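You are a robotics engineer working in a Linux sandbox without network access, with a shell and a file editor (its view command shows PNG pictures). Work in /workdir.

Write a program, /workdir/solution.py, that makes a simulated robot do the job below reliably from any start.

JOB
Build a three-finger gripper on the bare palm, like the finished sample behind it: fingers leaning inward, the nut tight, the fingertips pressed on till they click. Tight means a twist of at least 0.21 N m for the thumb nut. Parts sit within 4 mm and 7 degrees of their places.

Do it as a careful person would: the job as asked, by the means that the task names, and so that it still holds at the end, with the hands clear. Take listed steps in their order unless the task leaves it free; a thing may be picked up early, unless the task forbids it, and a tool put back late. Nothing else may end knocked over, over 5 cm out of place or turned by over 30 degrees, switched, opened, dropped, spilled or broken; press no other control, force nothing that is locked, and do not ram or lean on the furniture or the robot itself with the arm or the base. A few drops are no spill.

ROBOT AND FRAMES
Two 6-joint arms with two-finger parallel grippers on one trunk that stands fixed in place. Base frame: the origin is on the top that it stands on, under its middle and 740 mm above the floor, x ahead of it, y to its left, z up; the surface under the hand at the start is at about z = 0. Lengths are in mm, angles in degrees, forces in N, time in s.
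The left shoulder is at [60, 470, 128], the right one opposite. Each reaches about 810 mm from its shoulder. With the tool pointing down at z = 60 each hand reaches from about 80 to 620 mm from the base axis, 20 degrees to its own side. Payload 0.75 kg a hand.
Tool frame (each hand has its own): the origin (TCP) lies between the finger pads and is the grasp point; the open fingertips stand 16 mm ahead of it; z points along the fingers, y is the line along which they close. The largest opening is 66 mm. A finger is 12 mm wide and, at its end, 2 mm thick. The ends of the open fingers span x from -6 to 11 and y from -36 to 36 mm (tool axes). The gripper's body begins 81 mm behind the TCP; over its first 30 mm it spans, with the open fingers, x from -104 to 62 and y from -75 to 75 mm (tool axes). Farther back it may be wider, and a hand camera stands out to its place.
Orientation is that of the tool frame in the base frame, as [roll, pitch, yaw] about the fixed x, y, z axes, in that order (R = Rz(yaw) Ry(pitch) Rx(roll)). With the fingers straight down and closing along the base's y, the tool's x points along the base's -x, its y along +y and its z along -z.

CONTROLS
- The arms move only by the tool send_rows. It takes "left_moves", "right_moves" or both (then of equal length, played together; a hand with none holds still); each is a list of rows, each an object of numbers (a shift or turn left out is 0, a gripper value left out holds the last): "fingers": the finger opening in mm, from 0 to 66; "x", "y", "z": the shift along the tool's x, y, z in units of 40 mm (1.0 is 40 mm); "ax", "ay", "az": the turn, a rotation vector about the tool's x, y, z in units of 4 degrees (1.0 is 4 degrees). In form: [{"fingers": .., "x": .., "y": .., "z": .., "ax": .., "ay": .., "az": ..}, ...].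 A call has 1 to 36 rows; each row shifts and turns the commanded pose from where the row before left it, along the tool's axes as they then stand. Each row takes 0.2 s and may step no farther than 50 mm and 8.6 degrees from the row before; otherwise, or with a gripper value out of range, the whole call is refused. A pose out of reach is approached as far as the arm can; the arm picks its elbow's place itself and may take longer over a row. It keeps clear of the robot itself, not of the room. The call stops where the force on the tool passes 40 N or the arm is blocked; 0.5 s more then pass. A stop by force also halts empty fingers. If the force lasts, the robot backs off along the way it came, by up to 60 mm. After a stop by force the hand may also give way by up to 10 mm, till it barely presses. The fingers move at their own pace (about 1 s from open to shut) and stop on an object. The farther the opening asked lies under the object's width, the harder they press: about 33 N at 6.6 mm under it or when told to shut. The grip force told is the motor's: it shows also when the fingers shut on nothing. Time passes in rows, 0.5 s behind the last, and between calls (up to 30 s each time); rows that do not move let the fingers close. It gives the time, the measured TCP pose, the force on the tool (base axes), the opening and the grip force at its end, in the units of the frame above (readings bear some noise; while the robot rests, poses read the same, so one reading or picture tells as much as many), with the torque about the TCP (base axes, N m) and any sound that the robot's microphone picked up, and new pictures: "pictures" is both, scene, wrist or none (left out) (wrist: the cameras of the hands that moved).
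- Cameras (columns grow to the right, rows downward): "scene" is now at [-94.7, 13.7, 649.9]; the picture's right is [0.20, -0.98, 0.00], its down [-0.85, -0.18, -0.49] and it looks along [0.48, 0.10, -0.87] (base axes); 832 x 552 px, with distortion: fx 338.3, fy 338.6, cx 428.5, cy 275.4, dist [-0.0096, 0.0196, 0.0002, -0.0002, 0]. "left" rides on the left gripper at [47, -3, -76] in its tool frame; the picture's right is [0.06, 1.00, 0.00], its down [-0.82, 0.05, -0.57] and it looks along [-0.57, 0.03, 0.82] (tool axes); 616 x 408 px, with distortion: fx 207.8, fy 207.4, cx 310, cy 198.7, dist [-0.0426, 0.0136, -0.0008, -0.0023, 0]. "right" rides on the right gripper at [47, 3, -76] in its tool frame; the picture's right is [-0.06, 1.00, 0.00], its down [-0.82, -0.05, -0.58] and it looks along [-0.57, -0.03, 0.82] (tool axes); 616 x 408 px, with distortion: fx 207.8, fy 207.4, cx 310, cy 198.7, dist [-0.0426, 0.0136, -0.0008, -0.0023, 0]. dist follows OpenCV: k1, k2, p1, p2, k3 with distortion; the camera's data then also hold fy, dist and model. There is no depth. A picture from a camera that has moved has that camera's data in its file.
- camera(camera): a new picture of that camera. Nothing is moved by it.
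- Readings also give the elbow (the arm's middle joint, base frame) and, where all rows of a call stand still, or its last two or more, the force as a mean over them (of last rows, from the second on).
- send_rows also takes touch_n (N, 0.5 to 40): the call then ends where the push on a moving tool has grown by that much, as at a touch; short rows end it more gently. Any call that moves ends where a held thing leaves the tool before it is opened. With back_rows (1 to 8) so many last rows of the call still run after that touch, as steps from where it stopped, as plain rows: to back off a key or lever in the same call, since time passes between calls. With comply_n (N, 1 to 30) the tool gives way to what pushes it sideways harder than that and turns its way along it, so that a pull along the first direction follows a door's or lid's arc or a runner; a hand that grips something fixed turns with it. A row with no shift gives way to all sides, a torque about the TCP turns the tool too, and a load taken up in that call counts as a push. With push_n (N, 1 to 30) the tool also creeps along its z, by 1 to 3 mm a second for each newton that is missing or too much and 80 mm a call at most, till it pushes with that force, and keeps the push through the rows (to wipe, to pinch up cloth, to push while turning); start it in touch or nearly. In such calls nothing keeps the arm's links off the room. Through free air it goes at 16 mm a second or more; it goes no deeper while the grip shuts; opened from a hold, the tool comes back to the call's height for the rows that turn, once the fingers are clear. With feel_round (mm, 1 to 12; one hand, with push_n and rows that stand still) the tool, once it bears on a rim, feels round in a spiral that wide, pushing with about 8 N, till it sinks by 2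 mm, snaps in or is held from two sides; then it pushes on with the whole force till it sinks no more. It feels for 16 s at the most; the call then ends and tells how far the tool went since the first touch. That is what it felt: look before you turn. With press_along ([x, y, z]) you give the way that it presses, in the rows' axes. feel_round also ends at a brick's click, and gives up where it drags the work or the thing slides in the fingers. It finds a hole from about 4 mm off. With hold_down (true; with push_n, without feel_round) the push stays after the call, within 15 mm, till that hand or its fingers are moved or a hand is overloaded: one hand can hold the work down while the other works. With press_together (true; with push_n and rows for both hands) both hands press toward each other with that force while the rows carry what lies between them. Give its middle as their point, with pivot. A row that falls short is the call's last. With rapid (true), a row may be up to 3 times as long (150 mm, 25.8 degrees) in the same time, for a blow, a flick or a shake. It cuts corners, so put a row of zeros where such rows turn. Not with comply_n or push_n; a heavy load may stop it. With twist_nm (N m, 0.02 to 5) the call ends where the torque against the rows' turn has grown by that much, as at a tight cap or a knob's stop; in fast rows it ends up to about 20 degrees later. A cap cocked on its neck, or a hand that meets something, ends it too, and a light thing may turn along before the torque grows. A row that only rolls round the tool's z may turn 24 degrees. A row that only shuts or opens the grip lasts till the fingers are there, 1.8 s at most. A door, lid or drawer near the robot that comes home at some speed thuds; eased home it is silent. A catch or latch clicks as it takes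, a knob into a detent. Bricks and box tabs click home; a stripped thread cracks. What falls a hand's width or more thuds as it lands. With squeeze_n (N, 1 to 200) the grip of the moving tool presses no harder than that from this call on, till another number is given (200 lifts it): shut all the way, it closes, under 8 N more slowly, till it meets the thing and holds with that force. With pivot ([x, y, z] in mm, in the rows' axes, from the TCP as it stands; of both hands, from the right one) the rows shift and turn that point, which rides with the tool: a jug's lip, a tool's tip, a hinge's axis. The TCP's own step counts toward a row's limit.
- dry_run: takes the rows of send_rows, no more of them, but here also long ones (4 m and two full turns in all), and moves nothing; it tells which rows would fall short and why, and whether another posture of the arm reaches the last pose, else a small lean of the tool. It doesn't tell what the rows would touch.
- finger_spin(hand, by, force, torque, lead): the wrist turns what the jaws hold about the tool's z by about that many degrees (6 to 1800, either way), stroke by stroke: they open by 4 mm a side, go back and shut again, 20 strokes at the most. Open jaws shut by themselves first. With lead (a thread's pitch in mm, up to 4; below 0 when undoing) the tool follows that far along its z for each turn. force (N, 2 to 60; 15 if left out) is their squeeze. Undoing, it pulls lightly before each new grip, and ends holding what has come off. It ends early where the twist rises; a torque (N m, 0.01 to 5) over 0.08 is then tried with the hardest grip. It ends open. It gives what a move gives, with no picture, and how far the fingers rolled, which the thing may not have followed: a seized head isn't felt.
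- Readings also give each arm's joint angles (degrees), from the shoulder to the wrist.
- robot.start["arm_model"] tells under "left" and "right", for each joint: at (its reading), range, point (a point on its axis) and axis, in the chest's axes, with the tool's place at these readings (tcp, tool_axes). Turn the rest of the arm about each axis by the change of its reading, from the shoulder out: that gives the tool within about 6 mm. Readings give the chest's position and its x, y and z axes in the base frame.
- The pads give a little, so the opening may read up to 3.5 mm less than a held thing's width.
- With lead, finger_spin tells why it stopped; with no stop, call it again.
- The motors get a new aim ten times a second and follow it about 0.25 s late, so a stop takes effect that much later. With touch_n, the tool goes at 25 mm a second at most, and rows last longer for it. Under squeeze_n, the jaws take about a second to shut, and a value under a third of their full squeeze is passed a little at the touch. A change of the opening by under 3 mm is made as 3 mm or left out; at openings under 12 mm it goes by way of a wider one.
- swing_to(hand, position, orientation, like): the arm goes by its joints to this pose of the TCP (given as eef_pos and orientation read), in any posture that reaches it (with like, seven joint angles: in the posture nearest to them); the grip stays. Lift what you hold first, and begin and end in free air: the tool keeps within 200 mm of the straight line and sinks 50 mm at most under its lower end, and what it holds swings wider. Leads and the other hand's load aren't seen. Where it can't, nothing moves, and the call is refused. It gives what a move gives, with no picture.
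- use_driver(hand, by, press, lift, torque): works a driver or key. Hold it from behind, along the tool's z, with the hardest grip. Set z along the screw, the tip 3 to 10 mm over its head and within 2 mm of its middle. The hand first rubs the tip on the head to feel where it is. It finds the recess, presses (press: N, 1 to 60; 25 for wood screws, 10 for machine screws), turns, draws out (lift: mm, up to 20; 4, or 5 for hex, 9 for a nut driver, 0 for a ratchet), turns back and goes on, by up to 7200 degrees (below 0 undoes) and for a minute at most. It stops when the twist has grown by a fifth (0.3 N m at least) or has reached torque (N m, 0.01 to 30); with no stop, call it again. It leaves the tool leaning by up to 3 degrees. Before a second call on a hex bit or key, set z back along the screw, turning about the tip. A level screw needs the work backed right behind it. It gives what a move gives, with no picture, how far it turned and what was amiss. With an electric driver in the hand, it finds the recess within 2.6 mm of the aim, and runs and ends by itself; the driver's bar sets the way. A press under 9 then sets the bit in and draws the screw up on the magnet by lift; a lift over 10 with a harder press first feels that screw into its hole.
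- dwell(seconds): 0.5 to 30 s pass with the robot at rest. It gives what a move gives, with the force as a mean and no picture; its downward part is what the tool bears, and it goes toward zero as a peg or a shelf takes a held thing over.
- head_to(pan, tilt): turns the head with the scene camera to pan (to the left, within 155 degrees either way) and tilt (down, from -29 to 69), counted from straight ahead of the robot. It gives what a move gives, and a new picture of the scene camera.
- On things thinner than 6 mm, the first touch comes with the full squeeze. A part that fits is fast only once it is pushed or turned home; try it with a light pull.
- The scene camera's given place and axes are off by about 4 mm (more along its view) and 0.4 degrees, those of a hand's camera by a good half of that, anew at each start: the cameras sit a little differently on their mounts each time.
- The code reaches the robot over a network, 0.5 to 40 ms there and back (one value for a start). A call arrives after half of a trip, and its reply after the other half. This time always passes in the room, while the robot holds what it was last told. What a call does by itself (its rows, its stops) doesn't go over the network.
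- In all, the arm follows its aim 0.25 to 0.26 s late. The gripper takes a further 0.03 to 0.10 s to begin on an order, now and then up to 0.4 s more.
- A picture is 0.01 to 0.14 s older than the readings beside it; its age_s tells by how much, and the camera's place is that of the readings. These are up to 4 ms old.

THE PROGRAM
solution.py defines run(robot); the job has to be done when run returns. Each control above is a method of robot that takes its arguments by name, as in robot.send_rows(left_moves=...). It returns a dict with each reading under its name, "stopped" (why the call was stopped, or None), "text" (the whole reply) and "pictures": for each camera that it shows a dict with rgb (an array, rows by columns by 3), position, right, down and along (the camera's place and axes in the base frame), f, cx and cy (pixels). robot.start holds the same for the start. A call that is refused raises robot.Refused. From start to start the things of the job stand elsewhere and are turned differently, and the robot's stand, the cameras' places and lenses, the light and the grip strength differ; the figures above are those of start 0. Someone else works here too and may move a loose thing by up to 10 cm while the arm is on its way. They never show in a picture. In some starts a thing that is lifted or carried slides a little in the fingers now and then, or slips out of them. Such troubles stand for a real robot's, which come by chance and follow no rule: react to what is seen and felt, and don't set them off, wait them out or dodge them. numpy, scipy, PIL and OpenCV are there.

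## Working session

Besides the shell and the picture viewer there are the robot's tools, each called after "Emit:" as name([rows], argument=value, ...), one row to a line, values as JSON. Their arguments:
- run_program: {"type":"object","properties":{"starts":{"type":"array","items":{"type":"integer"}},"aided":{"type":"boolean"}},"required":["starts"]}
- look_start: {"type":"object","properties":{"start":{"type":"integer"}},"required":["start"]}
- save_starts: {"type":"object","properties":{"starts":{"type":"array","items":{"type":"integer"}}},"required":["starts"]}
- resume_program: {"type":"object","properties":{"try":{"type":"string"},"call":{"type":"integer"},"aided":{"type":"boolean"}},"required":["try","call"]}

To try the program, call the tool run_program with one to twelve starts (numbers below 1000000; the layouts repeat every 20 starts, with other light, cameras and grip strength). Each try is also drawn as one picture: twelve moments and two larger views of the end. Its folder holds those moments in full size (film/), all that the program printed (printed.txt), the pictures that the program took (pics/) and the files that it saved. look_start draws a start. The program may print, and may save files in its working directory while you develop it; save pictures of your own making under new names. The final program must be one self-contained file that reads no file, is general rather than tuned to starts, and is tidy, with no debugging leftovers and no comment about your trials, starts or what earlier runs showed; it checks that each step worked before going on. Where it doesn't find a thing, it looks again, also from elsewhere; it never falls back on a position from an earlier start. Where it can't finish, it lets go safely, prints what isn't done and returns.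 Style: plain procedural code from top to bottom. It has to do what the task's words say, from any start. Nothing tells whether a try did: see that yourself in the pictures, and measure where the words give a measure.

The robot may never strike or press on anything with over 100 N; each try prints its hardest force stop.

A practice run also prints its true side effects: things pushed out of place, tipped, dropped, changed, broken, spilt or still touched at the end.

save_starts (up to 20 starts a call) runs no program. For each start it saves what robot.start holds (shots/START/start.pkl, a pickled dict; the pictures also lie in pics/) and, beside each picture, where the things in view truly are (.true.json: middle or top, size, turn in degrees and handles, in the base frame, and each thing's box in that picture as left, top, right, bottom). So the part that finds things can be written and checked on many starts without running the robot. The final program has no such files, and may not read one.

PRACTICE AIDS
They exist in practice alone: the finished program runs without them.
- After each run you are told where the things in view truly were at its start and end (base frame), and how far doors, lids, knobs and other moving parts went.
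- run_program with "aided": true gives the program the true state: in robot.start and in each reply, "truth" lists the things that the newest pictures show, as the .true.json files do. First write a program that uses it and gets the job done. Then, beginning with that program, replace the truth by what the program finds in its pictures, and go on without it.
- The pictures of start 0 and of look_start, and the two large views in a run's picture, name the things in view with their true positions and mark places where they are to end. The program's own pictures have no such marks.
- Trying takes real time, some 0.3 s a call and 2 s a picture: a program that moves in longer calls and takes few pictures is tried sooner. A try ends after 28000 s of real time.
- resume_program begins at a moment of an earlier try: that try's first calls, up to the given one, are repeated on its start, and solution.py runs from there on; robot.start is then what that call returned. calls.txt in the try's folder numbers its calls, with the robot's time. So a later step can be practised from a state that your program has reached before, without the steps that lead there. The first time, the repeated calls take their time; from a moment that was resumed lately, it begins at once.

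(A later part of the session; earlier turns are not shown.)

```bash
cd /workdir && cat src/h_grasps.py src/i_handle.py
```

```text
# ---------------------------------------------------------------- choosing grasps

# Where the jaws can take each part: a frame in the part whose y is the closing line, the part's width there,
# how far the jaws' ends may reach past that line (best first), and how much worse that place is than the best.
GRIPS = {
    "knuckle": [(shift(z=28), 24.0, (8.5, 6), 0), (shift(z=28) @ turn("z", 90), 24.2, (8.5, 6), 0)],
    "finger": [(shift(-6, 0, 56), 18.0, (8.5, 5), 0),
               (shift(-5, 0, 50) @ turn("y", -10.3) @ turn("z", 90), 20.0, (8.5, 5), 1),
               (shift(z=23) @ turn("z", 90), 24.4, (5,), 6)],
    "plate": [(shift(z=15.5), 23.8, (6.5,), 0)],
    "nut": [(shift(z=10.5), 29.6, (7,), 0)],
    "tip": [(shift(z=14), 22.0, (8.5, 6), 0)],
}
STAND_OFF = 55


def grasps_of(kind):
    """The ways to hold a part: each with the tool's pose in the part's frame."""
    shape, grasps = SHAPES[kind], []
    for frame, width, depths, cost in GRIPS[kind]:
        for depth, pitch, flip in itertools.product(depths, range(-165 if shape.period else 0, 181, 15), (0, 180)):
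            pose = frame @ turn("y", pitch) @ DOWN @ turn("z", flip) @ shift(-3.3, 0, depth - 16.5)
            if gap([(HAND, pose)] + jaws_at(pose, width + 8), shape.skin) > 1:
                grasps.append(Record(number=len(grasps), pose=pose, width=width, pitch=pitch, cost=cost + (depths[0] - depth) / 2))
    return grasps


GRASPS = {kind: grasps_of(kind) for kind in GRIPS}


def alike(kind, pose):
    """The poses in which the part would look and lie the same."""
    return [pose @ turn("z", yaw) for yaw in range(0, 360, SHAPES[kind].period or 15)]


def strain(arm, grasp, pose, rise):
    """How awkward it is for the arm to hold a part at that pose and to lift it; infinite where it can't."""
    tool = pose @ grasp.pose
    if tool[2, 2] > -0.45 or abs(tool[2, 1]) > 0.3:
        return np.inf
    room = min(room_in_joints(arm, each) for each in (tool, shift(z=rise) @ tool, tool @ shift(z=-STAND_OFF)))
    if room < 6:
        return np.inf
    q = joints(arm, tool)
    return (angle_between(tool[:3, 2], -UP) / 28) ** 2 + (max(0, 32 - room) / 14) ** 2 + abs(q[3]) / 90 + abs(q[5]) / 150


def elbow_room(arm, grasp, pose, rise, cloud):
    tool = pose @ grasp.pose
    stops = (tool, tool @ shift(z=-25), tool @ shift(z=-STAND_OFF), shift(z=rise) @ tool)
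    return min(clearance(arm, joints(arm, each), grasp.width + 14, cloud) for each in stops)


def best_hold(arm, grasp, poses, rise, cloud):
    """Of several poses of a part, the best for this grasp, and its cost."""
    best = Record(cost=np.inf, pose=None)
    for cost, pose in sorted(((strain(arm, grasp, pose, rise), pose) for pose in poses), key=lambda pair: pair[0]):
        if cost >= best.cost:
            break
        room = elbow_room(arm, grasp, pose, rise, cloud)
        cost += max(0, 8 - room) / 4
        if room > 1.5 and cost < best.cost:
            best = Record(cost=cost, pose=pose)
    return best


def holds(cell, thing, poses, rise, among=None):
    """For each arm and grasp that can hold the thing in one of these poses: the best such pose and its cost."""
    found, cloud = {}, cloud_of(all_but(cell, [thing]))
    cloud = cloud[norm(cloud - poses[0][:3, 3], axis=1) < 330]
    for side, number in sorted(among or itertools.product(cell.arms, range(len(GRASPS[thing.kind])))):
        hold = best_hold(cell.arms[side], GRASPS[thing.kind][number], poses, rise, cloud)
        if hold.pose is not None:
            found[side, number] = hold
    return found


def best_carry(thing, starts, ends, seat=None, extra=0.0):
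    """The cheapest arm and grasp that serve at both ends."""
    grasps = GRASPS[thing.kind]
    return cheapest(Record(thing=thing, side=side, grasp=grasps[number], seat=seat, start=start.pose, end=ends[side, number].pose,
                           cost=start.cost + 1.5 * ends[side, number].cost + grasps[number].cost + extra)
                    for (side, number), start in starts.items() if (side, number) in ends)


def free_spots(cell, thing):
    """Places on the table between the arms with room round them, best first."""
    cloud = cloud_of(all_but(cell, [thing]))[:, :2]
    spots = []
    for x, y in itertools.product(range(120, 421, 20), range(-200, 201, 20)):
        room = norm(cloud - [x, y], axis=1).min() - thing.shape.radius
        far = max(norm(arm.shoulder[:2] - [x, y]) for arm in cell.arms.values())
        if room > 25:
            spots.append((far - 4 * min(room, 60), np.array([x, y])))
    chosen = []
    for _, spot in sorted(spots, key=lambda pair: pair[0]):
        if all(norm(spot - other) > 70 for other in chosen):
            chosen.append(spot)
    return chosen[:4]


def cheapest(carries):
    return min(carries, key=lambda carry: carry.cost, default=Record(cost=np.inf))


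def starts_of(cell, thing):
    """The holds in which the thing can be taken, or the one in which it is held."""
    for side, arm in cell.arms.items():
        if arm.held is thing:
            return {(side, arm.grasp.number): Record(cost=0.0, pose=thing.pose)}
    return holds(cell, thing, alike(thing.kind, thing.pose), 35)


def ends_at(cell, thing, seat):
    return holds(cell, thing, alike(seat.kind, seat_pose(seat)), seat.entry + 25)


def plan(cell, things, seats):
    """The best next carry: one of the things to one of the seats, else to a place where it can be taken better."""
    starts = [(thing, starts_of(cell, thing)) for thing in things]
    ends = [(seat, ends_at(cell, things[0], seat)) for seat in seats]
    best = cheapest(best_carry(thing, start, end, seat) for thing, start in starts for seat, end in ends)
    if best.cost > 9 and things[0].kind == "finger":
        best = cheapest([best, *finger_detours(cell, starts, ends)])
    for thing, start in starts:
        if best.cost > 8.5 and start:
            best = detour(cell, thing, start, [end for _, end in ends], best)
    if best.cost == np.inf:
        raise Trouble(f"no grasp brings the {things[0].kind} to its place")
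    return best


def finger_detours(cell, starts, ends):
    """A finger can move on from a seat that is easier to fill, and one that lies can be stood in the holder."""
    for finger in () if held_parts(cell) else mounted(cell, "finger"):
        here = starts_of(cell, finger)
        refill = cheapest(best_carry(thing, start, here) for thing, start in starts).cost
        yield from (best_carry(finger, here, end, seat, refill + 3) for seat, end in ends)
    for thing, start in starts:
        for seat in open_slots(cell) if thing.on is None else ():
            yield best_carry(thing, start, ends_at(cell, thing, seat), seat, 8)


def detour(cell, thing, start, ends, best):
    """A carry to the table, if that beats the best so far: to where the thing can go on from, or at least lies more upright."""
    useful = set().union(*ends)
    for spot, rest in itertools.product(free_spots(cell, thing), thing.shape.rests[thing.kind == "finger":]):
        for yaw in range(0, 360, 45) if thing.shape.period or abs(rest[2, 2]) < 0.99 else [0]:
            poses = alike(thing.kind, shift(*spot) @ turn("z", yaw) @ rest)
            there = holds(cell, thing, poses, 35, start)
            if best_carry(thing, start, there).cost + 3 < best.cost:
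                between = holds(cell, thing, poses, 35, useful) if useful else {}
                onward = cheapest(best_carry(thing, between, end) for end in ends).cost
                upright = rest[2, 2] > thing.pose[2, 2] + 0.5 or held_parts(cell)
                best = cheapest([best, best_carry(thing, start, there, None, min(onward, 40 if upright else np.inf) + 3)])
            if best.cost < 8.5:
                return best
    return best


# ---------------------------------------------------------------- taking and putting down

PADS = np.array([3.3, 0.0, 8.0])


def find_near(cell, view, thing, doubt, reach, yaws=(0,)):
    """Corrects the thing's pose from a picture of the hand's camera. Returns the share of its edges that agrees."""
    fit = track(cell, view, thing, doubt, reach, yaws)
    if fit.share < 0.45 or on_table(thing) and fit.cover < 0.5 * FILL[thing.kind]:
        cell.refuted[thing.kind].append(thing.pose)
        forget(cell, thing)
        raise Trouble(f"the {thing.kind} is not where it was seen")
    shift_all(cell, thing, fit.change)
    return fit.share


def first_look(cell, arm, thing):
    """Finds a part from near by. One that may have fallen over is tried in all the ways that it can lie."""
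    view, upright = wrist_view(arm), thing.pose[2, 2] > 0.95
    yaws = (0,) if upright and not thing.shape.period else (-20, -10, 0, 10, 20)
    if thing.on and thing.on.kind == "holder":
        find_near(cell, view, thing.on, (12, 12, 3, 1, 1, 4), 22)
        find_near(cell, view, thing, (2, 2, 1, 2, 2, 3), 3)
    elif not on_table(thing):
        find_near(cell, view, thing, (4, 4, 3, 3, 3, 4), 10)
    else:
        fit = track(cell, view, thing, (12, 12, 0.2, 0.7, 0.7, 8), 25, yaws)
        if not upright or fit.share < 0.6:
            other = fit_blob(view, project(view, place(fit.pose, thing.shape.middle)), thing.kind, without(cell.things, [thing]))
            fit = other if other.share > fit.share + 0.05 * upright else fit
        thing.pose = fit.pose
        find_near(cell, view, thing, (2, 2, 0.2, 0.3, 0.3, 2), 1)


def pick(cell, carry):
    arm, thing, grasp = cell.arms[carry.side], carry.thing, carry.grasp
    thing.pose = carry.start
    set_jaws(arm, grasp.width + 20)
    travel(cell, arm, thing.pose @ grasp.pose @ shift(z=-STAND_OFF))
    first_look(cell, arm, thing)
    thing.pose = min(alike(thing.kind, thing.pose), key=lambda pose: norm(to_step(inv(carry.start) @ pose)[3:]))
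    if (norm(to_step(inv(carry.start) @ thing.pose)[3:]) > 30
            or best_hold(arm, grasp, [thing.pose], 35, cloud_of(all_but(cell, [thing]))).pose is None):
        raise Trouble(f"the {thing.kind} lies otherwise than it seemed from afar")
    move_straight(arm, thing.pose @ grasp.pose @ shift(z=-26))
    find_near(cell, wrist_view(arm), thing, (2, 2, 0.3, 0.7, 0.7, 2), 5)
    move_straight(arm, thing.pose @ grasp.pose @ shift(z=-11))
    nudge(arm, thing.pose @ grasp.pose @ shift(z=-5), PADS)
    nudge(arm, thing.pose @ grasp.pose, PADS)
    settle(arm, thing.pose @ grasp.pose, PADS, along=2.5, tries=2)
    if norm(miss_of(arm, thing.pose @ grasp.pose, PADS)[:3]) > 8:
        raise Trouble(f"the {arm.side} hand does not get to the {thing.kind}")
    tool = tool_pose(arm)
    set_jaws(arm, 0)
    if not grasp.width - 6 < arm.opening < grasp.width + 3:
        opening = arm.opening
        set_jaws(arm, grasp.width + 20)
        move_straight(arm, tool @ shift(z=-STAND_OFF))
        raise Trouble(f"the jaws shut to {opening:.0f} mm on the {thing.kind}")
    arm.held, arm.grasp, arm.grip, arm.mishaps = thing, grasp, squared(inv(tool) @ thing.pose, grasp), 0
    thing.on = None
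    move_straight(arm, shift(z=35) @ tool, 6)
    see_grip(arm, wrist_view(arm))


def squared(grip, grasp):
    """The pose of a part in the hand once the jaws have centred it and turned it square to them."""
    slip = to_step(grip @ grasp.pose)
    return from_step(slip * [1, 0, 1, 0, 1, 0]) @ inv(grasp.pose)


def see_grip(arm, view):
    """Corrects where the held part is in the hand, and hides it from further use of the picture."""
    thing, tool = arm.held, tool_pose(arm)
    pads = tool @ shift(*PADS)
    fit = best_fit(view, [[(thing.shape, tool @ arm.grip)]], [], (1, 0.5, 1, 0.7, 2, 0.7), 3, tool)
    if fit.share < 0.7:
        guesses = [[(thing.shape, pads @ turn("y", pitch) @ inv(pads) @ tool @ arm.grip)] for pitch in range(-24, 25, 6)]
        slipped = best_fit(view, guesses, [], (4, 0.5, 4, 0.7, 5, 0.7), 24, tool, keep=5)
        fit = slipped if slipped.share > fit.share + 0.07 else fit
    if fit.share < 0.35:
        raise Trouble(f"the {thing.kind} does not show in the hand")
    arm.grip, thing.pose = inv(tool) @ fit.pose, fit.pose
    view.hand.append((thing.shape, thing.pose))


def let_go(arm):
    """Opens the jaws a little and draws them straight back."""
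    thing = arm.held
    thing.pose = tool_pose(arm) @ arm.grip
    set_jaws(arm, arm.grasp.width + 14)
    arm.held = None
    move_straight(arm, tool_pose(arm) @ shift(z=-35), 8)
    return thing


def put_down(cell, arm, pose):
    travel(cell, arm, shift(z=25) @ pose @ inv(arm.grip))
    with contextlib.suppress(Trouble):
        see_grip(arm, wrist_view(arm))
    middle = place(arm.grip, arm.held.shape.middle)
    settle(arm, shift(z=6) @ pose @ inv(arm.grip), middle, across=3, along=2, tries=3)
    settle(arm, shift(z=-1) @ pose @ inv(arm.grip), middle, across=3, along=1.8, tries=2)
    thing = let_go(arm)
    thing.pose = shift(*(thing.pose - pose)[:2, 3]) @ pose


def lay_down(cell, arm):
    """Puts what the hand holds on a free spot of the table."""
    carry = detour(cell, arm.held, starts_of(cell, arm.held), [], cheapest([]))
    if carry.cost == np.inf:
        raise Trouble(f"there is no place for the {arm.held.kind}")
    put_down(cell, arm, carry.end)
```

```bash
cd /workdir && cat src/j_mount.py src/g_seats.py; cat dev/x_trace.py; cat dev/sum.py
```

```text
# ---------------------------------------------------------------- mounting

def see_host(cell, view, host):
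    """Corrects the pose of what stands on the table under the host, and of the host on it."""
    root = host
    while root.on:
        root = root.on
    fit = track(cell, view, root, (3, 3, 2, 1, 1, 2), 5)
    for reach, yaws in ((8, range(-9, 10, 3)), (40, range(-32, 33, 4))):
        if fit.share < 0.65:
            fit = max(fit, track(cell, view, root, (reach, reach, 2, 1, 1, 3), reach, yaws), key=lambda fit: fit.share)
    if fit.share < 0.45:
        raise Trouble(f"the {root.kind} is not where it was seen")
    shift_all(cell, root, fit.change)
    fit = fit_edges(view, bodies_of([host]), all_but(cell, [host]), shift(*middle_of(host)), (0.7, 0.7, 0.5, 0.4, 0.4, 1))
    if fit.share > 0.5:
        shift_all(cell, host, fit.change)


def over_seat(carry, height):
    """The tool's pose that holds the part in line with its seat, that high over it."""
    return shift(*carry.aside, height) @ seat_pose(carry.seat) @ carry.spin @ inv(carry.arm.grip)


def offset_from_seat(carry):
    return (tool_pose(carry.arm) @ carry.arm.grip - seat_pose(carry.seat))[:3, 3]


def see_both(cell, carry):
    view = wrist_view(carry.arm)
    see_grip(carry.arm, view)
    see_host(cell, view, carry.seat.host)


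def lower(carry, height):
    nudge(carry.arm, over_seat(carry, height), carry.arm.grip[:3, 3])
    return offset_from_seat(carry)[2]


def line_up(cell, carry, aside):
    """Brings the held part down to just over its seat in steady steps, which the joints follow best."""
    arm, entry = carry.arm, carry.seat.entry
    carry.aside = aside
    if offset_from_seat(carry)[2] < entry + 20:
        move_straight(arm, shift(z=entry + 26 - offset_from_seat(carry)[2]) @ tool_pose(arm), 8)
    see_both(cell, carry)
    move_straight(arm, over_seat(carry, entry + 26))
    move_straight(arm, over_seat(carry, entry + 17))
    for _ in range(3):
        if offset_from_seat(carry)[2] > entry + 10:
            lower(carry, max(entry + 7, offset_from_seat(carry)[2] - 6))
    see_both(cell, carry)
    lower(carry, entry + 3)
    if norm(offset_from_seat(carry)[:2] - aside) > 0.8:
        lower(carry, min(offset_from_seat(carry)[2], entry + 3) - 1)


def enter(cell, carry, depth):
    """Lowers the held part that far into or onto its seat.

    On the rim it is shifted under a light push; if that fails, it is lifted and lined up anew, at last a little aside.
    The height at which it met the rim tells how far the camera misjudges its distance.
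    """
    arm, entry, misjudged = carry.arm, carry.seat.entry, np.zeros(2)
    for aside in ((0, 0), (0, 0), (0, 0), (1, 0), (-0.5, 0.9), (-0.5, -0.9), (-1, 0), (0.5, -0.9), (0.5, 0.9)):
        line_up(cell, carry, misjudged + aside)
        free, touches = min(arm.force[2], 3), 0
        for _ in range(8):
            push = arm.force[2] - free
            touches += push > 4
            if push > 14 or touches > 3:
                break
            if lower(carry, offset_from_seat(carry)[2] - np.clip(4.5 - 0.7 * push, -1, 4.5)) < entry - depth:
                return
        ray = tool_pose(arm)[:3, :3] @ (arm.grip[:3, 3] - arm.mount[:3, 3])
        misjudged = 0.7 * np.clip(offset_from_seat(carry)[2] - entry, -3, 3) * ray[:2] / min(ray[2], -0.6 * norm(ray))
    raise Trouble(f"the {carry.seat.kind} does not go in")


def sink(carry):
    """Lowers a part that has entered till it bears on its seat."""
    for _ in range(10):
        height = lower(carry, max(offset_from_seat(carry)[2] - 6, -4))
        if height < 0 or carry.arm.force[2] > (6 if height < 2 else 14):
            break


def press_on(cell, carry):
    """Pushes the held tip onto its peg till it clicks. Only while it has missed the peg may it be lifted again."""
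    arm = carry.arm
    for aside in ((0, 0), (0, 0), (1.5, 0), (-0.8, 1.3), (-0.8, -1.3)):
        line_up(cell, carry, np.array(aside))
        arm.clicked = False
        for _ in range(16):
            height = lower(carry, offset_from_seat(carry)[2] - 4)
            if arm.clicked or height < -6 or arm.force[2] > (18 if height > 7 else 30):
                break
        if arm.clicked or height < 7:
            carry.thing.fast = arm.clicked
            return
    raise Trouble("the tip does not go onto its peg")


def fit_seat(cell, view, thing, seat):
    """Looks for the part in its seat, else at any height over it; says whether it shows there and whether it sits in it."""
    for heights in ([0], range(0, int(seat.entry) + 1, 3)):
        guesses = [[(thing.shape, seat_pose(seat) @ shift(z=height))] for height in heights]
        fit = best_fit(view, guesses, all_but(cell, [thing]), (0.5, 0.5, 1.5, 1, 1, 2), 3, keep=4)
        fit.off = to_step(inv(seat_pose(seat)) @ fit.pose)
        inside = silhouette(view, [(thing.shape, fit.pose)]) > silhouette(view, view.hand, 1)
        fit.cover = view.colours[thing.shape.colour][inside].sum() / (inside.sum() + 30)
        fit.shows = fit.share > 0.42 and fit.cover > 0.25 and norm(fit.off[:2]) < 4
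        fit.sits = fit.shows and (thing.kind in ("nut", "tip") or fit.off[2] < 4.5 and norm(fit.off[3:5]) < 5)
        if fit.sits and fit.share > 0.68:
            break
    return fit


def take_as_seated(thing, seat, fit):
    thing.pose, thing.on = seat_pose(seat) @ from_step(fit.off * [0.5, 0.5, 0, 0, 0, 0.5]), seat.host


def check_seated(cell, arm, thing, seat):
    """Makes sure from a picture that the part sits in its seat; only then does it count as mounted."""
    view = wrist_view(arm)
    see_host(cell, view, seat.host)
    fit = fit_seat(cell, view, thing, seat)
    if not fit.sits:
        forget(cell, thing)
        raise Trouble(f"the {thing.kind} does not sit in its seat")
    take_as_seated(thing, seat, fit)


def mount(cell, carry):
    arm, seat = cell.arms[carry.side], carry.seat
    carry.arm, carry.spin, carry.aside = arm, inv(seat_pose(seat)) @ carry.end, np.zeros(2)
    travel(cell, arm, over_seat(carry, seat.entry + 26))
    if seat.kind == "tip":
        press_on(cell, carry)
    elif seat.kind == "nut":
        enter(cell, carry, 4)
    else:
        enter(cell, carry, 5)
        sink(carry)
    check_seated(cell, arm, let_go(arm), seat)


def press_home(cell, tip):
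    """Pushes with shut jaws on a tip that sits on its peg but has not clicked."""
    here = starts_of(cell, tip)
    carry = best_carry(tip, here, here)
    if carry.cost == np.inf:
        raise Trouble("no hand reaches the tip")
    arm, end = cell.arms[carry.side], np.array([3.3, 0, 16.5])

    def over_tip(height):
        goal = carry.start @ carry.grasp.pose
        return shift(*place(tip.pose, (0, 0, 27 + height)) - place(goal, end)) @ goal

    clear_for(cell, arm)
    set_jaws(arm, 30)
    travel(cell, arm, over_tip(40))
    see_host(cell, wrist_view(arm), tip.on)
    set_jaws(arm, 0)
    move_straight(arm, over_tip(26))
    move_straight(arm, over_tip(16))
    arm.clicked = False
    for _ in range(16):
        height = (tool_pose(arm) - over_tip(0))[2, 3]
        tip.fast = arm.clicked or arm.force[2] > 28
        if tip.fast or height < -8:
            break
        nudge(arm, over_tip(height - 4), end)
    move_straight(arm, over_tip(40), 8)
    if not tip.fast:
        forget(cell, tip)
        raise Trouble("the tip is not on its peg")


# ---------------------------------------------------------------- the nut

PITCH = 1.25
SWEEP = 140
TIGHT = 0.21
# The wrist's own friction adds about this much to a reading of its twist.
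WRIST_DRAG = 0.04
# The TCP's height over the nut's foot at which only the jaws' flat ends hold it. Deeper in, it works its way out.
NUT_REACH = 21.5
# Told to shoulder and elbow, this bears down on the nut with some newtons, which keeps the palm from turning along.
BEAR_DOWN = np.array([0, 1.5, 0.65, 0, 0, 0])


def over_stud(cell, arm, height):
    """The tool's pose, pointing down, with its last joint at zero, that high over the nut's seat."""
    spot = place(cell.palm.pose, (0, 0, PALM_TOP + 22 + height))
    return shift(*spot) @ turn("z", heading(spot - arm.shoulder)) @ DOWN


def see_nut(cell, arm, nut):
    """How high over its seat the nut is on the stud."""
    view, seat = wrist_view(arm), shift(z=PALM_TOP + 22)
    see_host(cell, view, cell.palm)
    guesses = [[(nut.shape, cell.palm.pose @ seat @ shift(z=height))] for height in range(0, 16, 3)]
    fit = best_fit(view, guesses, all_but(cell, [nut]), (0.3, 0.3, 2, 0.5, 0.5, 1), 2)
    if fit.share < 0.4 or fit.cover < 0.5:
        forget(cell, nut)
        raise Trouble("the nut is not on the stud")
    height = (fit.pose - cell.palm.pose @ seat)[2, 3]
    nut.pose = cell.palm.pose @ seat @ shift(z=height)
    return height


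def centre_on_nut(cell, arm, height):
    """Sets the open jaws round the nut, with the wrist's last axis on the stud's and no joint about to slip."""
    for over in (25, 14):
        move_straight(arm, over_stud(cell, arm, height + NUT_REACH + over))
    for over in (7, 1):
        nudge(arm, over_stud(cell, arm, height + NUT_REACH + over), np.zeros(3))
    settle(arm, over_stud(cell, arm, height + NUT_REACH), across=1.0, along=2.5, tries=2)
    shift_command(arm, -arm.slack)


def centred(cell, arm, height):
    miss = miss_of(arm, over_stud(cell, arm, height + NUT_REACH), np.zeros(3))
    return norm(miss[:2]) < 3 and abs(miss[2]) < 4.5


def stroke(cell, arm, height):
    """Turns the nut on by one sweep of the wrist, near the plate in short steps. Says whether it got tight."""
    near, twists, tight = height < 3, [0.0], False
    roll(arm, -SWEEP - arm.q[5])
    set_jaws(arm, 0)
    if not 24 < arm.opening < 32:
        raise Trouble(f"the jaws shut to {arm.opening:.0f} mm on the nut")
    shift_command(arm, BEAR_DOWN)
    while not tight and arm.q[5] < SWEEP - 10 and len(twists) < 30 and centred(cell, arm, height):
        roll(arm, 4 if twists[-1] > 0.07 else min(20 if near else 70, SWEEP - arm.q[5]))
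        twists.append(arm.twist - WRIST_DRAG)
        tight = min(twists[-3:]) > TIGHT
    shift_command(arm, -BEAR_DOWN)
    set_jaws(arm, 42)
    return tight


def tighten(cell, nut):
    """Runs the nut down its thread and tightens it."""
    arm = min(cell.arms.values(), key=lambda arm: norm(arm.shoulder - nut.pose[:3, 3]))
    clear_for(cell, arm)
    set_jaws(arm, 42)
    travel(cell, arm, over_stud(cell, arm, 56))
    height = see_nut(cell, arm, nut)
    for _ in range(12):
        centre_on_nut(cell, arm, height)
        tight = False
        for _ in range(3):
            if not tight and centred(cell, arm, height):
                tight = stroke(cell, arm, height)
                height = max(0, height - PITCH * SWEEP / 180)
        roll(arm, -arm.q[5])
        move_straight(arm, over_stud(cell, arm, 56), 8)
        height = see_nut(cell, arm, nut)
        nut.fast = tight and height < 3
        if nut.fast:
            return
    raise Trouble("the nut does not get tight")


# ---------------------------------------------------------------- seats

def make_seats(cell, kind, places):
    """Those of the places that are free. Each is a host, a pose in it, and the height at which a part enters."""
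    seats = [Record(kind=kind, host=host, offset=offset, entry=entry) for host, offset, entry in places]
    parts = [part for part in of_kind(cell, kind) if part.on]
    return [seat for seat in seats if all(norm((part.pose - seat_pose(seat))[:3, 3]) > 15 for part in parts)]


def seat_pose(seat):
    return seat.host.pose @ seat.offset


def open_seats(cell, kind):
    """The free seats of the gripper for that kind of part."""
    places = {"knuckle": [(cell.palm, turn("z", yaw) @ shift(48.5, 0, PALM_TOP - 12), 12) for yaw in (0, 120, 240)],
              "plate": [(cell.palm, shift(z=PALM_TOP), STUD_TOP - PALM_TOP)],
              "nut": [(cell.palm, shift(z=PALM_TOP + 22), STUD_TOP - PALM_TOP - 22)],
              "finger": [(knuckle, shift(z=20), 18) for knuckle in mounted(cell, "knuckle")],
              "tip": [(finger, shift(PEG_X, 0, 89), 9) for finger in mounted(cell, "finger")]}
    return make_seats(cell, kind, places[kind])


def open_slots(cell):
    return make_seats(cell, "finger", [(holder, slot @ turn("z", way), 18)
                                       for holder in of_kind(cell, "holder") for slot in SLOTS for way in (0, 180)])


# ================= development tracer (not part of the final program)
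import pickle, time, os, sys
np.set_printoptions(suppress=True, precision=2, linewidth=220)
_T = Record(out=None, n=0, depth=0, cell=None, pics=0, last=None, truth=[], keys=0, t0=time.time())
def log(*a):
    if _T.out is None: _T.out = open("out.txt", "w")
    print("%3d" % _T.n + " " * _T.depth, *[round(float(x), 2) if isinstance(x, (float, np.floating)) else x for x in a], file=_T.out, flush=True)
class Spy:
    def __init__(self, robot): self._r = robot; self.start = robot.start; self.Refused = robot.Refused
    def __getattr__(self, name):
        f = getattr(self._r, name)
        def call(**k):
            _T.n += 1
            if _T.n > 1100 or time.time() - _T.t0 > 2100: log("WATCHDOG"); raise SystemExit("watchdog")
            r = f(**k); _T.last = r
            if r.get("pictures") and r.get("truth"): _T.truth = r["truth"]["things"] if isinstance(r["truth"], dict) else r["truth"]
            if "heard" in r["text"] and not _T.keys: _T.keys = 1; log("keys", [(a, b) for a, b in r.items() if "heard" in a or "sound" in a])
            notes = [l for l in r["text"].split("\n") if l and not any(l.startswith(p) for p in ("left_", "right_", "clock", "chest", "head pan", "truth")) and "picture" not in l.lower()[:12]]
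            notes = [l for l in notes if any(w in l.lower() for w in ("click", "thud", "crack", "sound", "heard", "stop", "slip", "left the", "felt", "roll", "twist", "short"))]
            if notes: log("   >>", name, {a: b for a, b in k.items() if "moves" not in a}, " | ".join(notes)[:500])
            return r
        return call
_KIND = {'gripper palm': 'palm', 'clamp plate': 'plate', 'knuckle': 'knuckle', 'gripper finger': 'finger', 'thumb nut': 'nut', 'rubber fingertip': 'tip', 'finger holder': 'holder'}
_MID = {'palm': (0, 0, 48), 'plate': (0, 0, 11), 'knuckle': (-8, 0, 19), 'finger': (-3.5, 0, 49), 'nut': (0, 0, 7.5), 'tip': (0, 0, 13.5), 'holder': (0, 0, 12)}
def true_of(thing):
    m = place(thing.pose, _MID[thing.kind])
    c = [t for t in _T.truth if _KIND.get(t["name"]) == thing.kind]
    return min(c, key=lambda t: norm(np.array(t["centre"]) - m)) if c else None
def err_of(thing):
    t = true_of(thing)
    return place(thing.pose, _MID[thing.kind]) - t["centre"] if t else np.full(3, np.nan)
def _snap(view, groups, others, name):
    U = [project(view, visible_edges(view, b, others)[:, :3]) for b in groups]
    A = np.vstack(U + [project(view, place(b[0][1], b[0][0].corners)) for b in groups])
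    x0, y0 = np.clip(A.min(0) - 20, 0, view.size - 40).astype(int); x1, y1 = np.clip(A.max(0) + 20, 40, view.size).astype(int)
    x1, y1 = max(x1, x0 + 40), max(y1, y0 + 40)
    s = 480 / max(x1 - x0, y1 - y0)
    im = cv2.resize((255 * (view.rgb[y0:y1, x0:x1, ::-1] / 255.) ** 0.75).astype(np.uint8), None, fx=s, fy=s, interpolation=cv2.INTER_CUBIC)
    for u, col in zip(U, itertools.cycle([(0, 0, 255), (0, 255, 255)])):
        for p in u: cv2.circle(im, tuple(np.round(((p - [x0, y0] + 0.5) * s - 0.5) * 8).astype(int)), 7, col, -1, cv2.LINE_AA, 3)
    cv2.putText(im, "%d %s" % (_T.n, name), (4, 16), 0, 0.5, (255, 255, 255), 1)
    _T.pics += 1
    cv2.imwrite("f%03d_%03d_%s.jpg" % (_T.n, _T.pics, name), im)
def _wrap(name, after=None, before=None, quiet=False):
    f = globals()[name]
    def g(*a, **k):
        pre = before(*a, **k) if before else None
        if not quiet: _T.depth += 1
        try:
            r = f(*a, **k)
        except Trouble as e:
            if not getattr(e, "seen", 0): log("TROUBLE in", name, ":", e); e.seen = 1
            raise
        finally:
            if not quiet: _T.depth -= 1
        if after: after(r, pre, *a, **k)
        return r
    globals()[name] = g
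def _state(cell):
    arms = {s: {k: v for k, v in vars(a).items() if k not in ("robot", "held", "grasp")} for s, a in cell.arms.items()}
    idx = lambda t: next((i for i, o in enumerate(cell.things) if o is t), None)
    for s, a in cell.arms.items():
        arms[s]["held"] = idx(a.held); arms[s]["grasp"] = a.grasp
    return dict(n=_T.n, arms=arms, things=[(t.kind, t.pose, idx(t.on)) for t in cell.things], fast=[t.fast for t in cell.things], scene_error=cell.scene_error,
                extra={k: v for k, v in vars(cell).items() if k not in ("robot", "arms", "things", "palm", "scene_error")})
def checkpoint(cell): pickle.dump(_state(cell), open("state%03d.pkl" % _T.n, "wb"))
def restore(robot, st):
    cell = Record(robot=robot, scene_error=st["scene_error"], **st["extra"]); _T.n = st["n"]
    cell.things = [make_thing(k, p) for k, p, _ in st["things"]]
    for t, (_, _, on) in zip(cell.things, st["things"]): t.on = None if on is None else cell.things[on]
    cell.arms = {s: Record(robot=robot, **a) for s, a in st["arms"].items()}
    for a in cell.arms.values(): a.held = None if a.held is None else cell.things[a.held]
    for t, f in zip(cell.things, st["fast"]): t.fast = f
    cell.palm = of_kind(cell, "palm")[0]; _T.cell = cell
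    return cell
def _tr(r, pre, cell, view, thing, doubt, reach, yaws=(0,)):
    if view.size[0] > 700 and r.share > 0.5: return
    log("track", thing.kind, "share %.2f amt %.0f cover %.2f" % (r.share, r.amount, r.cover), np.r_[(r.pose - thing.pose)[:3, 3], to_step(r.change)[3:]])
    g = with_load(cell, thing); _snap(view, [moved(bodies_of(g), r.change)], all_but(cell, g), thing.kind)
_wrap("track", _tr, quiet=True)
def _sg(r, pre, arm, view):
    v = Record(**{**vars(view), "hand": view.hand[:2]}); b = [(arm.held.shape, arm.held.pose)]
    f = fit_edges(v, b, [], arm.held.pose, [1e-3] * 6, reaches=(1.5,))
    log("grip", "share %.2f amt %.0f" % (f.share, f.amount), "change", to_step(arm.grip @ inv(pre))[[0, 2, 4]], "vs plan", to_step(arm.grip @ arm.grasp.pose), "open", arm.opening); _snap(v, [b], [], "grip")
_wrap("see_grip", _sg, lambda arm, view: arm.grip, quiet=True)
def _sb(r, pre, cell, carry):
    if _T.truth:
        R = tool_pose(carry.arm)[:3, :3].T
        log("relerr", carry.seat.kind, R @ (err_of(carry.arm.held) - err_of(carry.seat.host)), "host", R @ err_of(carry.seat.host))
_wrap("see_both", _sb, quiet=True)
_wrap("see_nut", lambda r, pre, cell, arm, nut: log("nut height", r, "palm", cell.palm.pose[:2, 3], heading(cell.palm.pose[:2, 0]), true_of(nut) and true_of(nut)["centre"]), quiet=True)
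_wrap("roll", lambda r, pre, arm, d: log("roll", round(d), "twist", "%.3f" % arm.twist, "q6", arm.q[5], "open", arm.opening, "F", arm.force, "off", (tool_pose(arm) - over_stud(_T.cell, arm, 0))[:3, 3]), quiet=True)
_wrap("calibrate_mount", lambda r, pre, arm, view: log("mount", *r), quiet=True)
_wrap("make_cell", lambda r, pre, robot: setattr(_T, "cell", r), quiet=True)
_wrap("stroke", lambda r, pre, cell, arm, h: log("STROKE", h, "TIGHT" if r else ""))
def _nd(r, pre, arm, goal, point): sys._getframe(2).f_code.co_name == "lower" or log("nudge", pre, "->", miss_of(arm, goal, point), "F", arm.force)
_wrap("nudge", _nd, lambda arm, goal, point: miss_of(arm, goal, point)[:3], quiet=True)
_wrap("solve_biases", lambda r, pre, cell, *a: log("misfit", r, np.r_[cell.arms["left"].bias, cell.arms["right"].bias]), quiet=True)
def _pl(r, pre, cell, things, seats):
    log("plan", r.thing.kind, r.side, "pitch", r.grasp.pitch, "w", r.grasp.width, "cost", r.cost, "from", r.start[:3, 3], "to", r.end[:3, 3], "seat" if r.seat else "RELAY", "%.1fs" % (time.process_time() - pre), "real %.0fs" % (time.time() - _T.t0))
_wrap("plan", _pl, lambda cell, *a: (checkpoint(cell), time.process_time())[1])
def _sv(r, pre, cell): log("survey", "; ".join("%s%s %.0f %.0f %.0f/%.0f" % (t.kind, "*" if t.on else "", *t.pose[:2, 3], heading(t.pose[:2, 0]), angle_between(t.pose[:3, 2], UP)) for t in cell.things[3:]))
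_wrap("survey", _sv)
def _fs(r, pre, cell, view, thing, seat):
    log("seatfit", thing.kind, "share %.2f cover %.2f" % (r.share, r.cover), r.off, r.sits); _snap(view, [[(thing.shape, r.pose)]], all_but(cell, [thing]), "seat")
_wrap("fit_seat", _fs, quiet=True)
def _cs(r, pre, cell, arm, thing, seat): log("SEATED", thing.kind, true_of(thing) and (true_of(thing)["centre"], true_of(thing)["tilt"]))
_wrap("check_seated", _cs)
_wrap("lower", lambda r, pre, carry, h: log("lower", round(h, 1), "at", offset_from_seat(carry), "rot", miss_of(carry.arm, over_seat(carry, 0), np.zeros(3))[3:], "F", carry.arm.force), quiet=True)
for _n in ("pick", "mount", "put_down", "calibrate", "line_up", "let_go", "tighten", "press_home", "back_off", "inspect", "look_around"):
    if _n in globals(): _wrap(_n, before=(lambda n: lambda *a, **k: log(n))(_n))
_wrap("travel", quiet=True)
_SENDS = []
def _sd(r, pre, arm, aims, **o):
    _SENDS.append(dict(n=_T.n, side=arm.side, q0=pre[0], a0=pre[1], aims=[joints(arm, a) for a in aims], q1=arm.q, F=arm.force, held=arm.held and arm.held.kind, o=o))
_wrap("send", _sd, lambda arm, aims, **o: (arm.q, joints(arm, arm.aim)), quiet=True)
_run = run
def run(robot):
    try: _run(Spy(robot))
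    finally: pickle.dump(_SENDS, open("sends.pkl", "wb")); log("END real %.0fs" % (time.time() - _T.t0), "clock", _T.last and _T.last.get("clock"))
#!/usr/bin/env python3
"""compact summary of out.txt files: sum.py runs/015* [-v kind]"""
import sys,re
VERB='-v' in sys.argv; args=[a for a in sys.argv[1:] if a!='-v']
for d in args:
    print('==',d); line=''
    def flush():
        global line
        if line: print(line)
        line=''
    for l in open(d+'/out.txt'):
        w=l.split()
        if len(w)<2: continue
        k=w[1]
        if k=='plan':
            if VERB or len(line)>150: flush()
            line+='; %s %s %s p%s %s'%(w[0],w[2],w[3][0],w[5],'RELAY ' if 'RELAY' in l else '')
        elif k=='line_up': line+=' |'
        elif k=='lower':
            a=[float(x) for x in re.findall(r'-?\d+\.?\d*',l.split('at')[1])]
            if VERB or a[8]>12: line+=' %.0f'%a[2]+('/%.1f'%(a[0]**2+a[1]**2)**.5 if (a[0]**2+a[1]**2)>0.8**2 else '')+('(%.0fN)'%a[8] if a[8]>6 else '')
        elif k in('inspect','look_around','press_home'): line+=' [%s %s]'%(w[0],k)
        elif k=='SEATED': line+=' OK'
        elif k=='>>' and 'snap' in l: line+=' snap'
        elif k=='>>': line+=' <%s>'%l.split('}')[-1].strip()[:70]
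        elif k=='TROUBLE': line+=' !!%s '%w[0]+' '.join(w[3:])
        elif k=='nut': line+=' h%s'%w[3]
        elif k=='roll' and float(w[4])>0.13: line+=' ~%.2f'%float(w[4])
        elif k=='STROKE': line+=' T' if 'TIGHT' in l else ' s'
        elif k in('END','WATCHDOG'): flush(); print(l.strip())
    flush()
```

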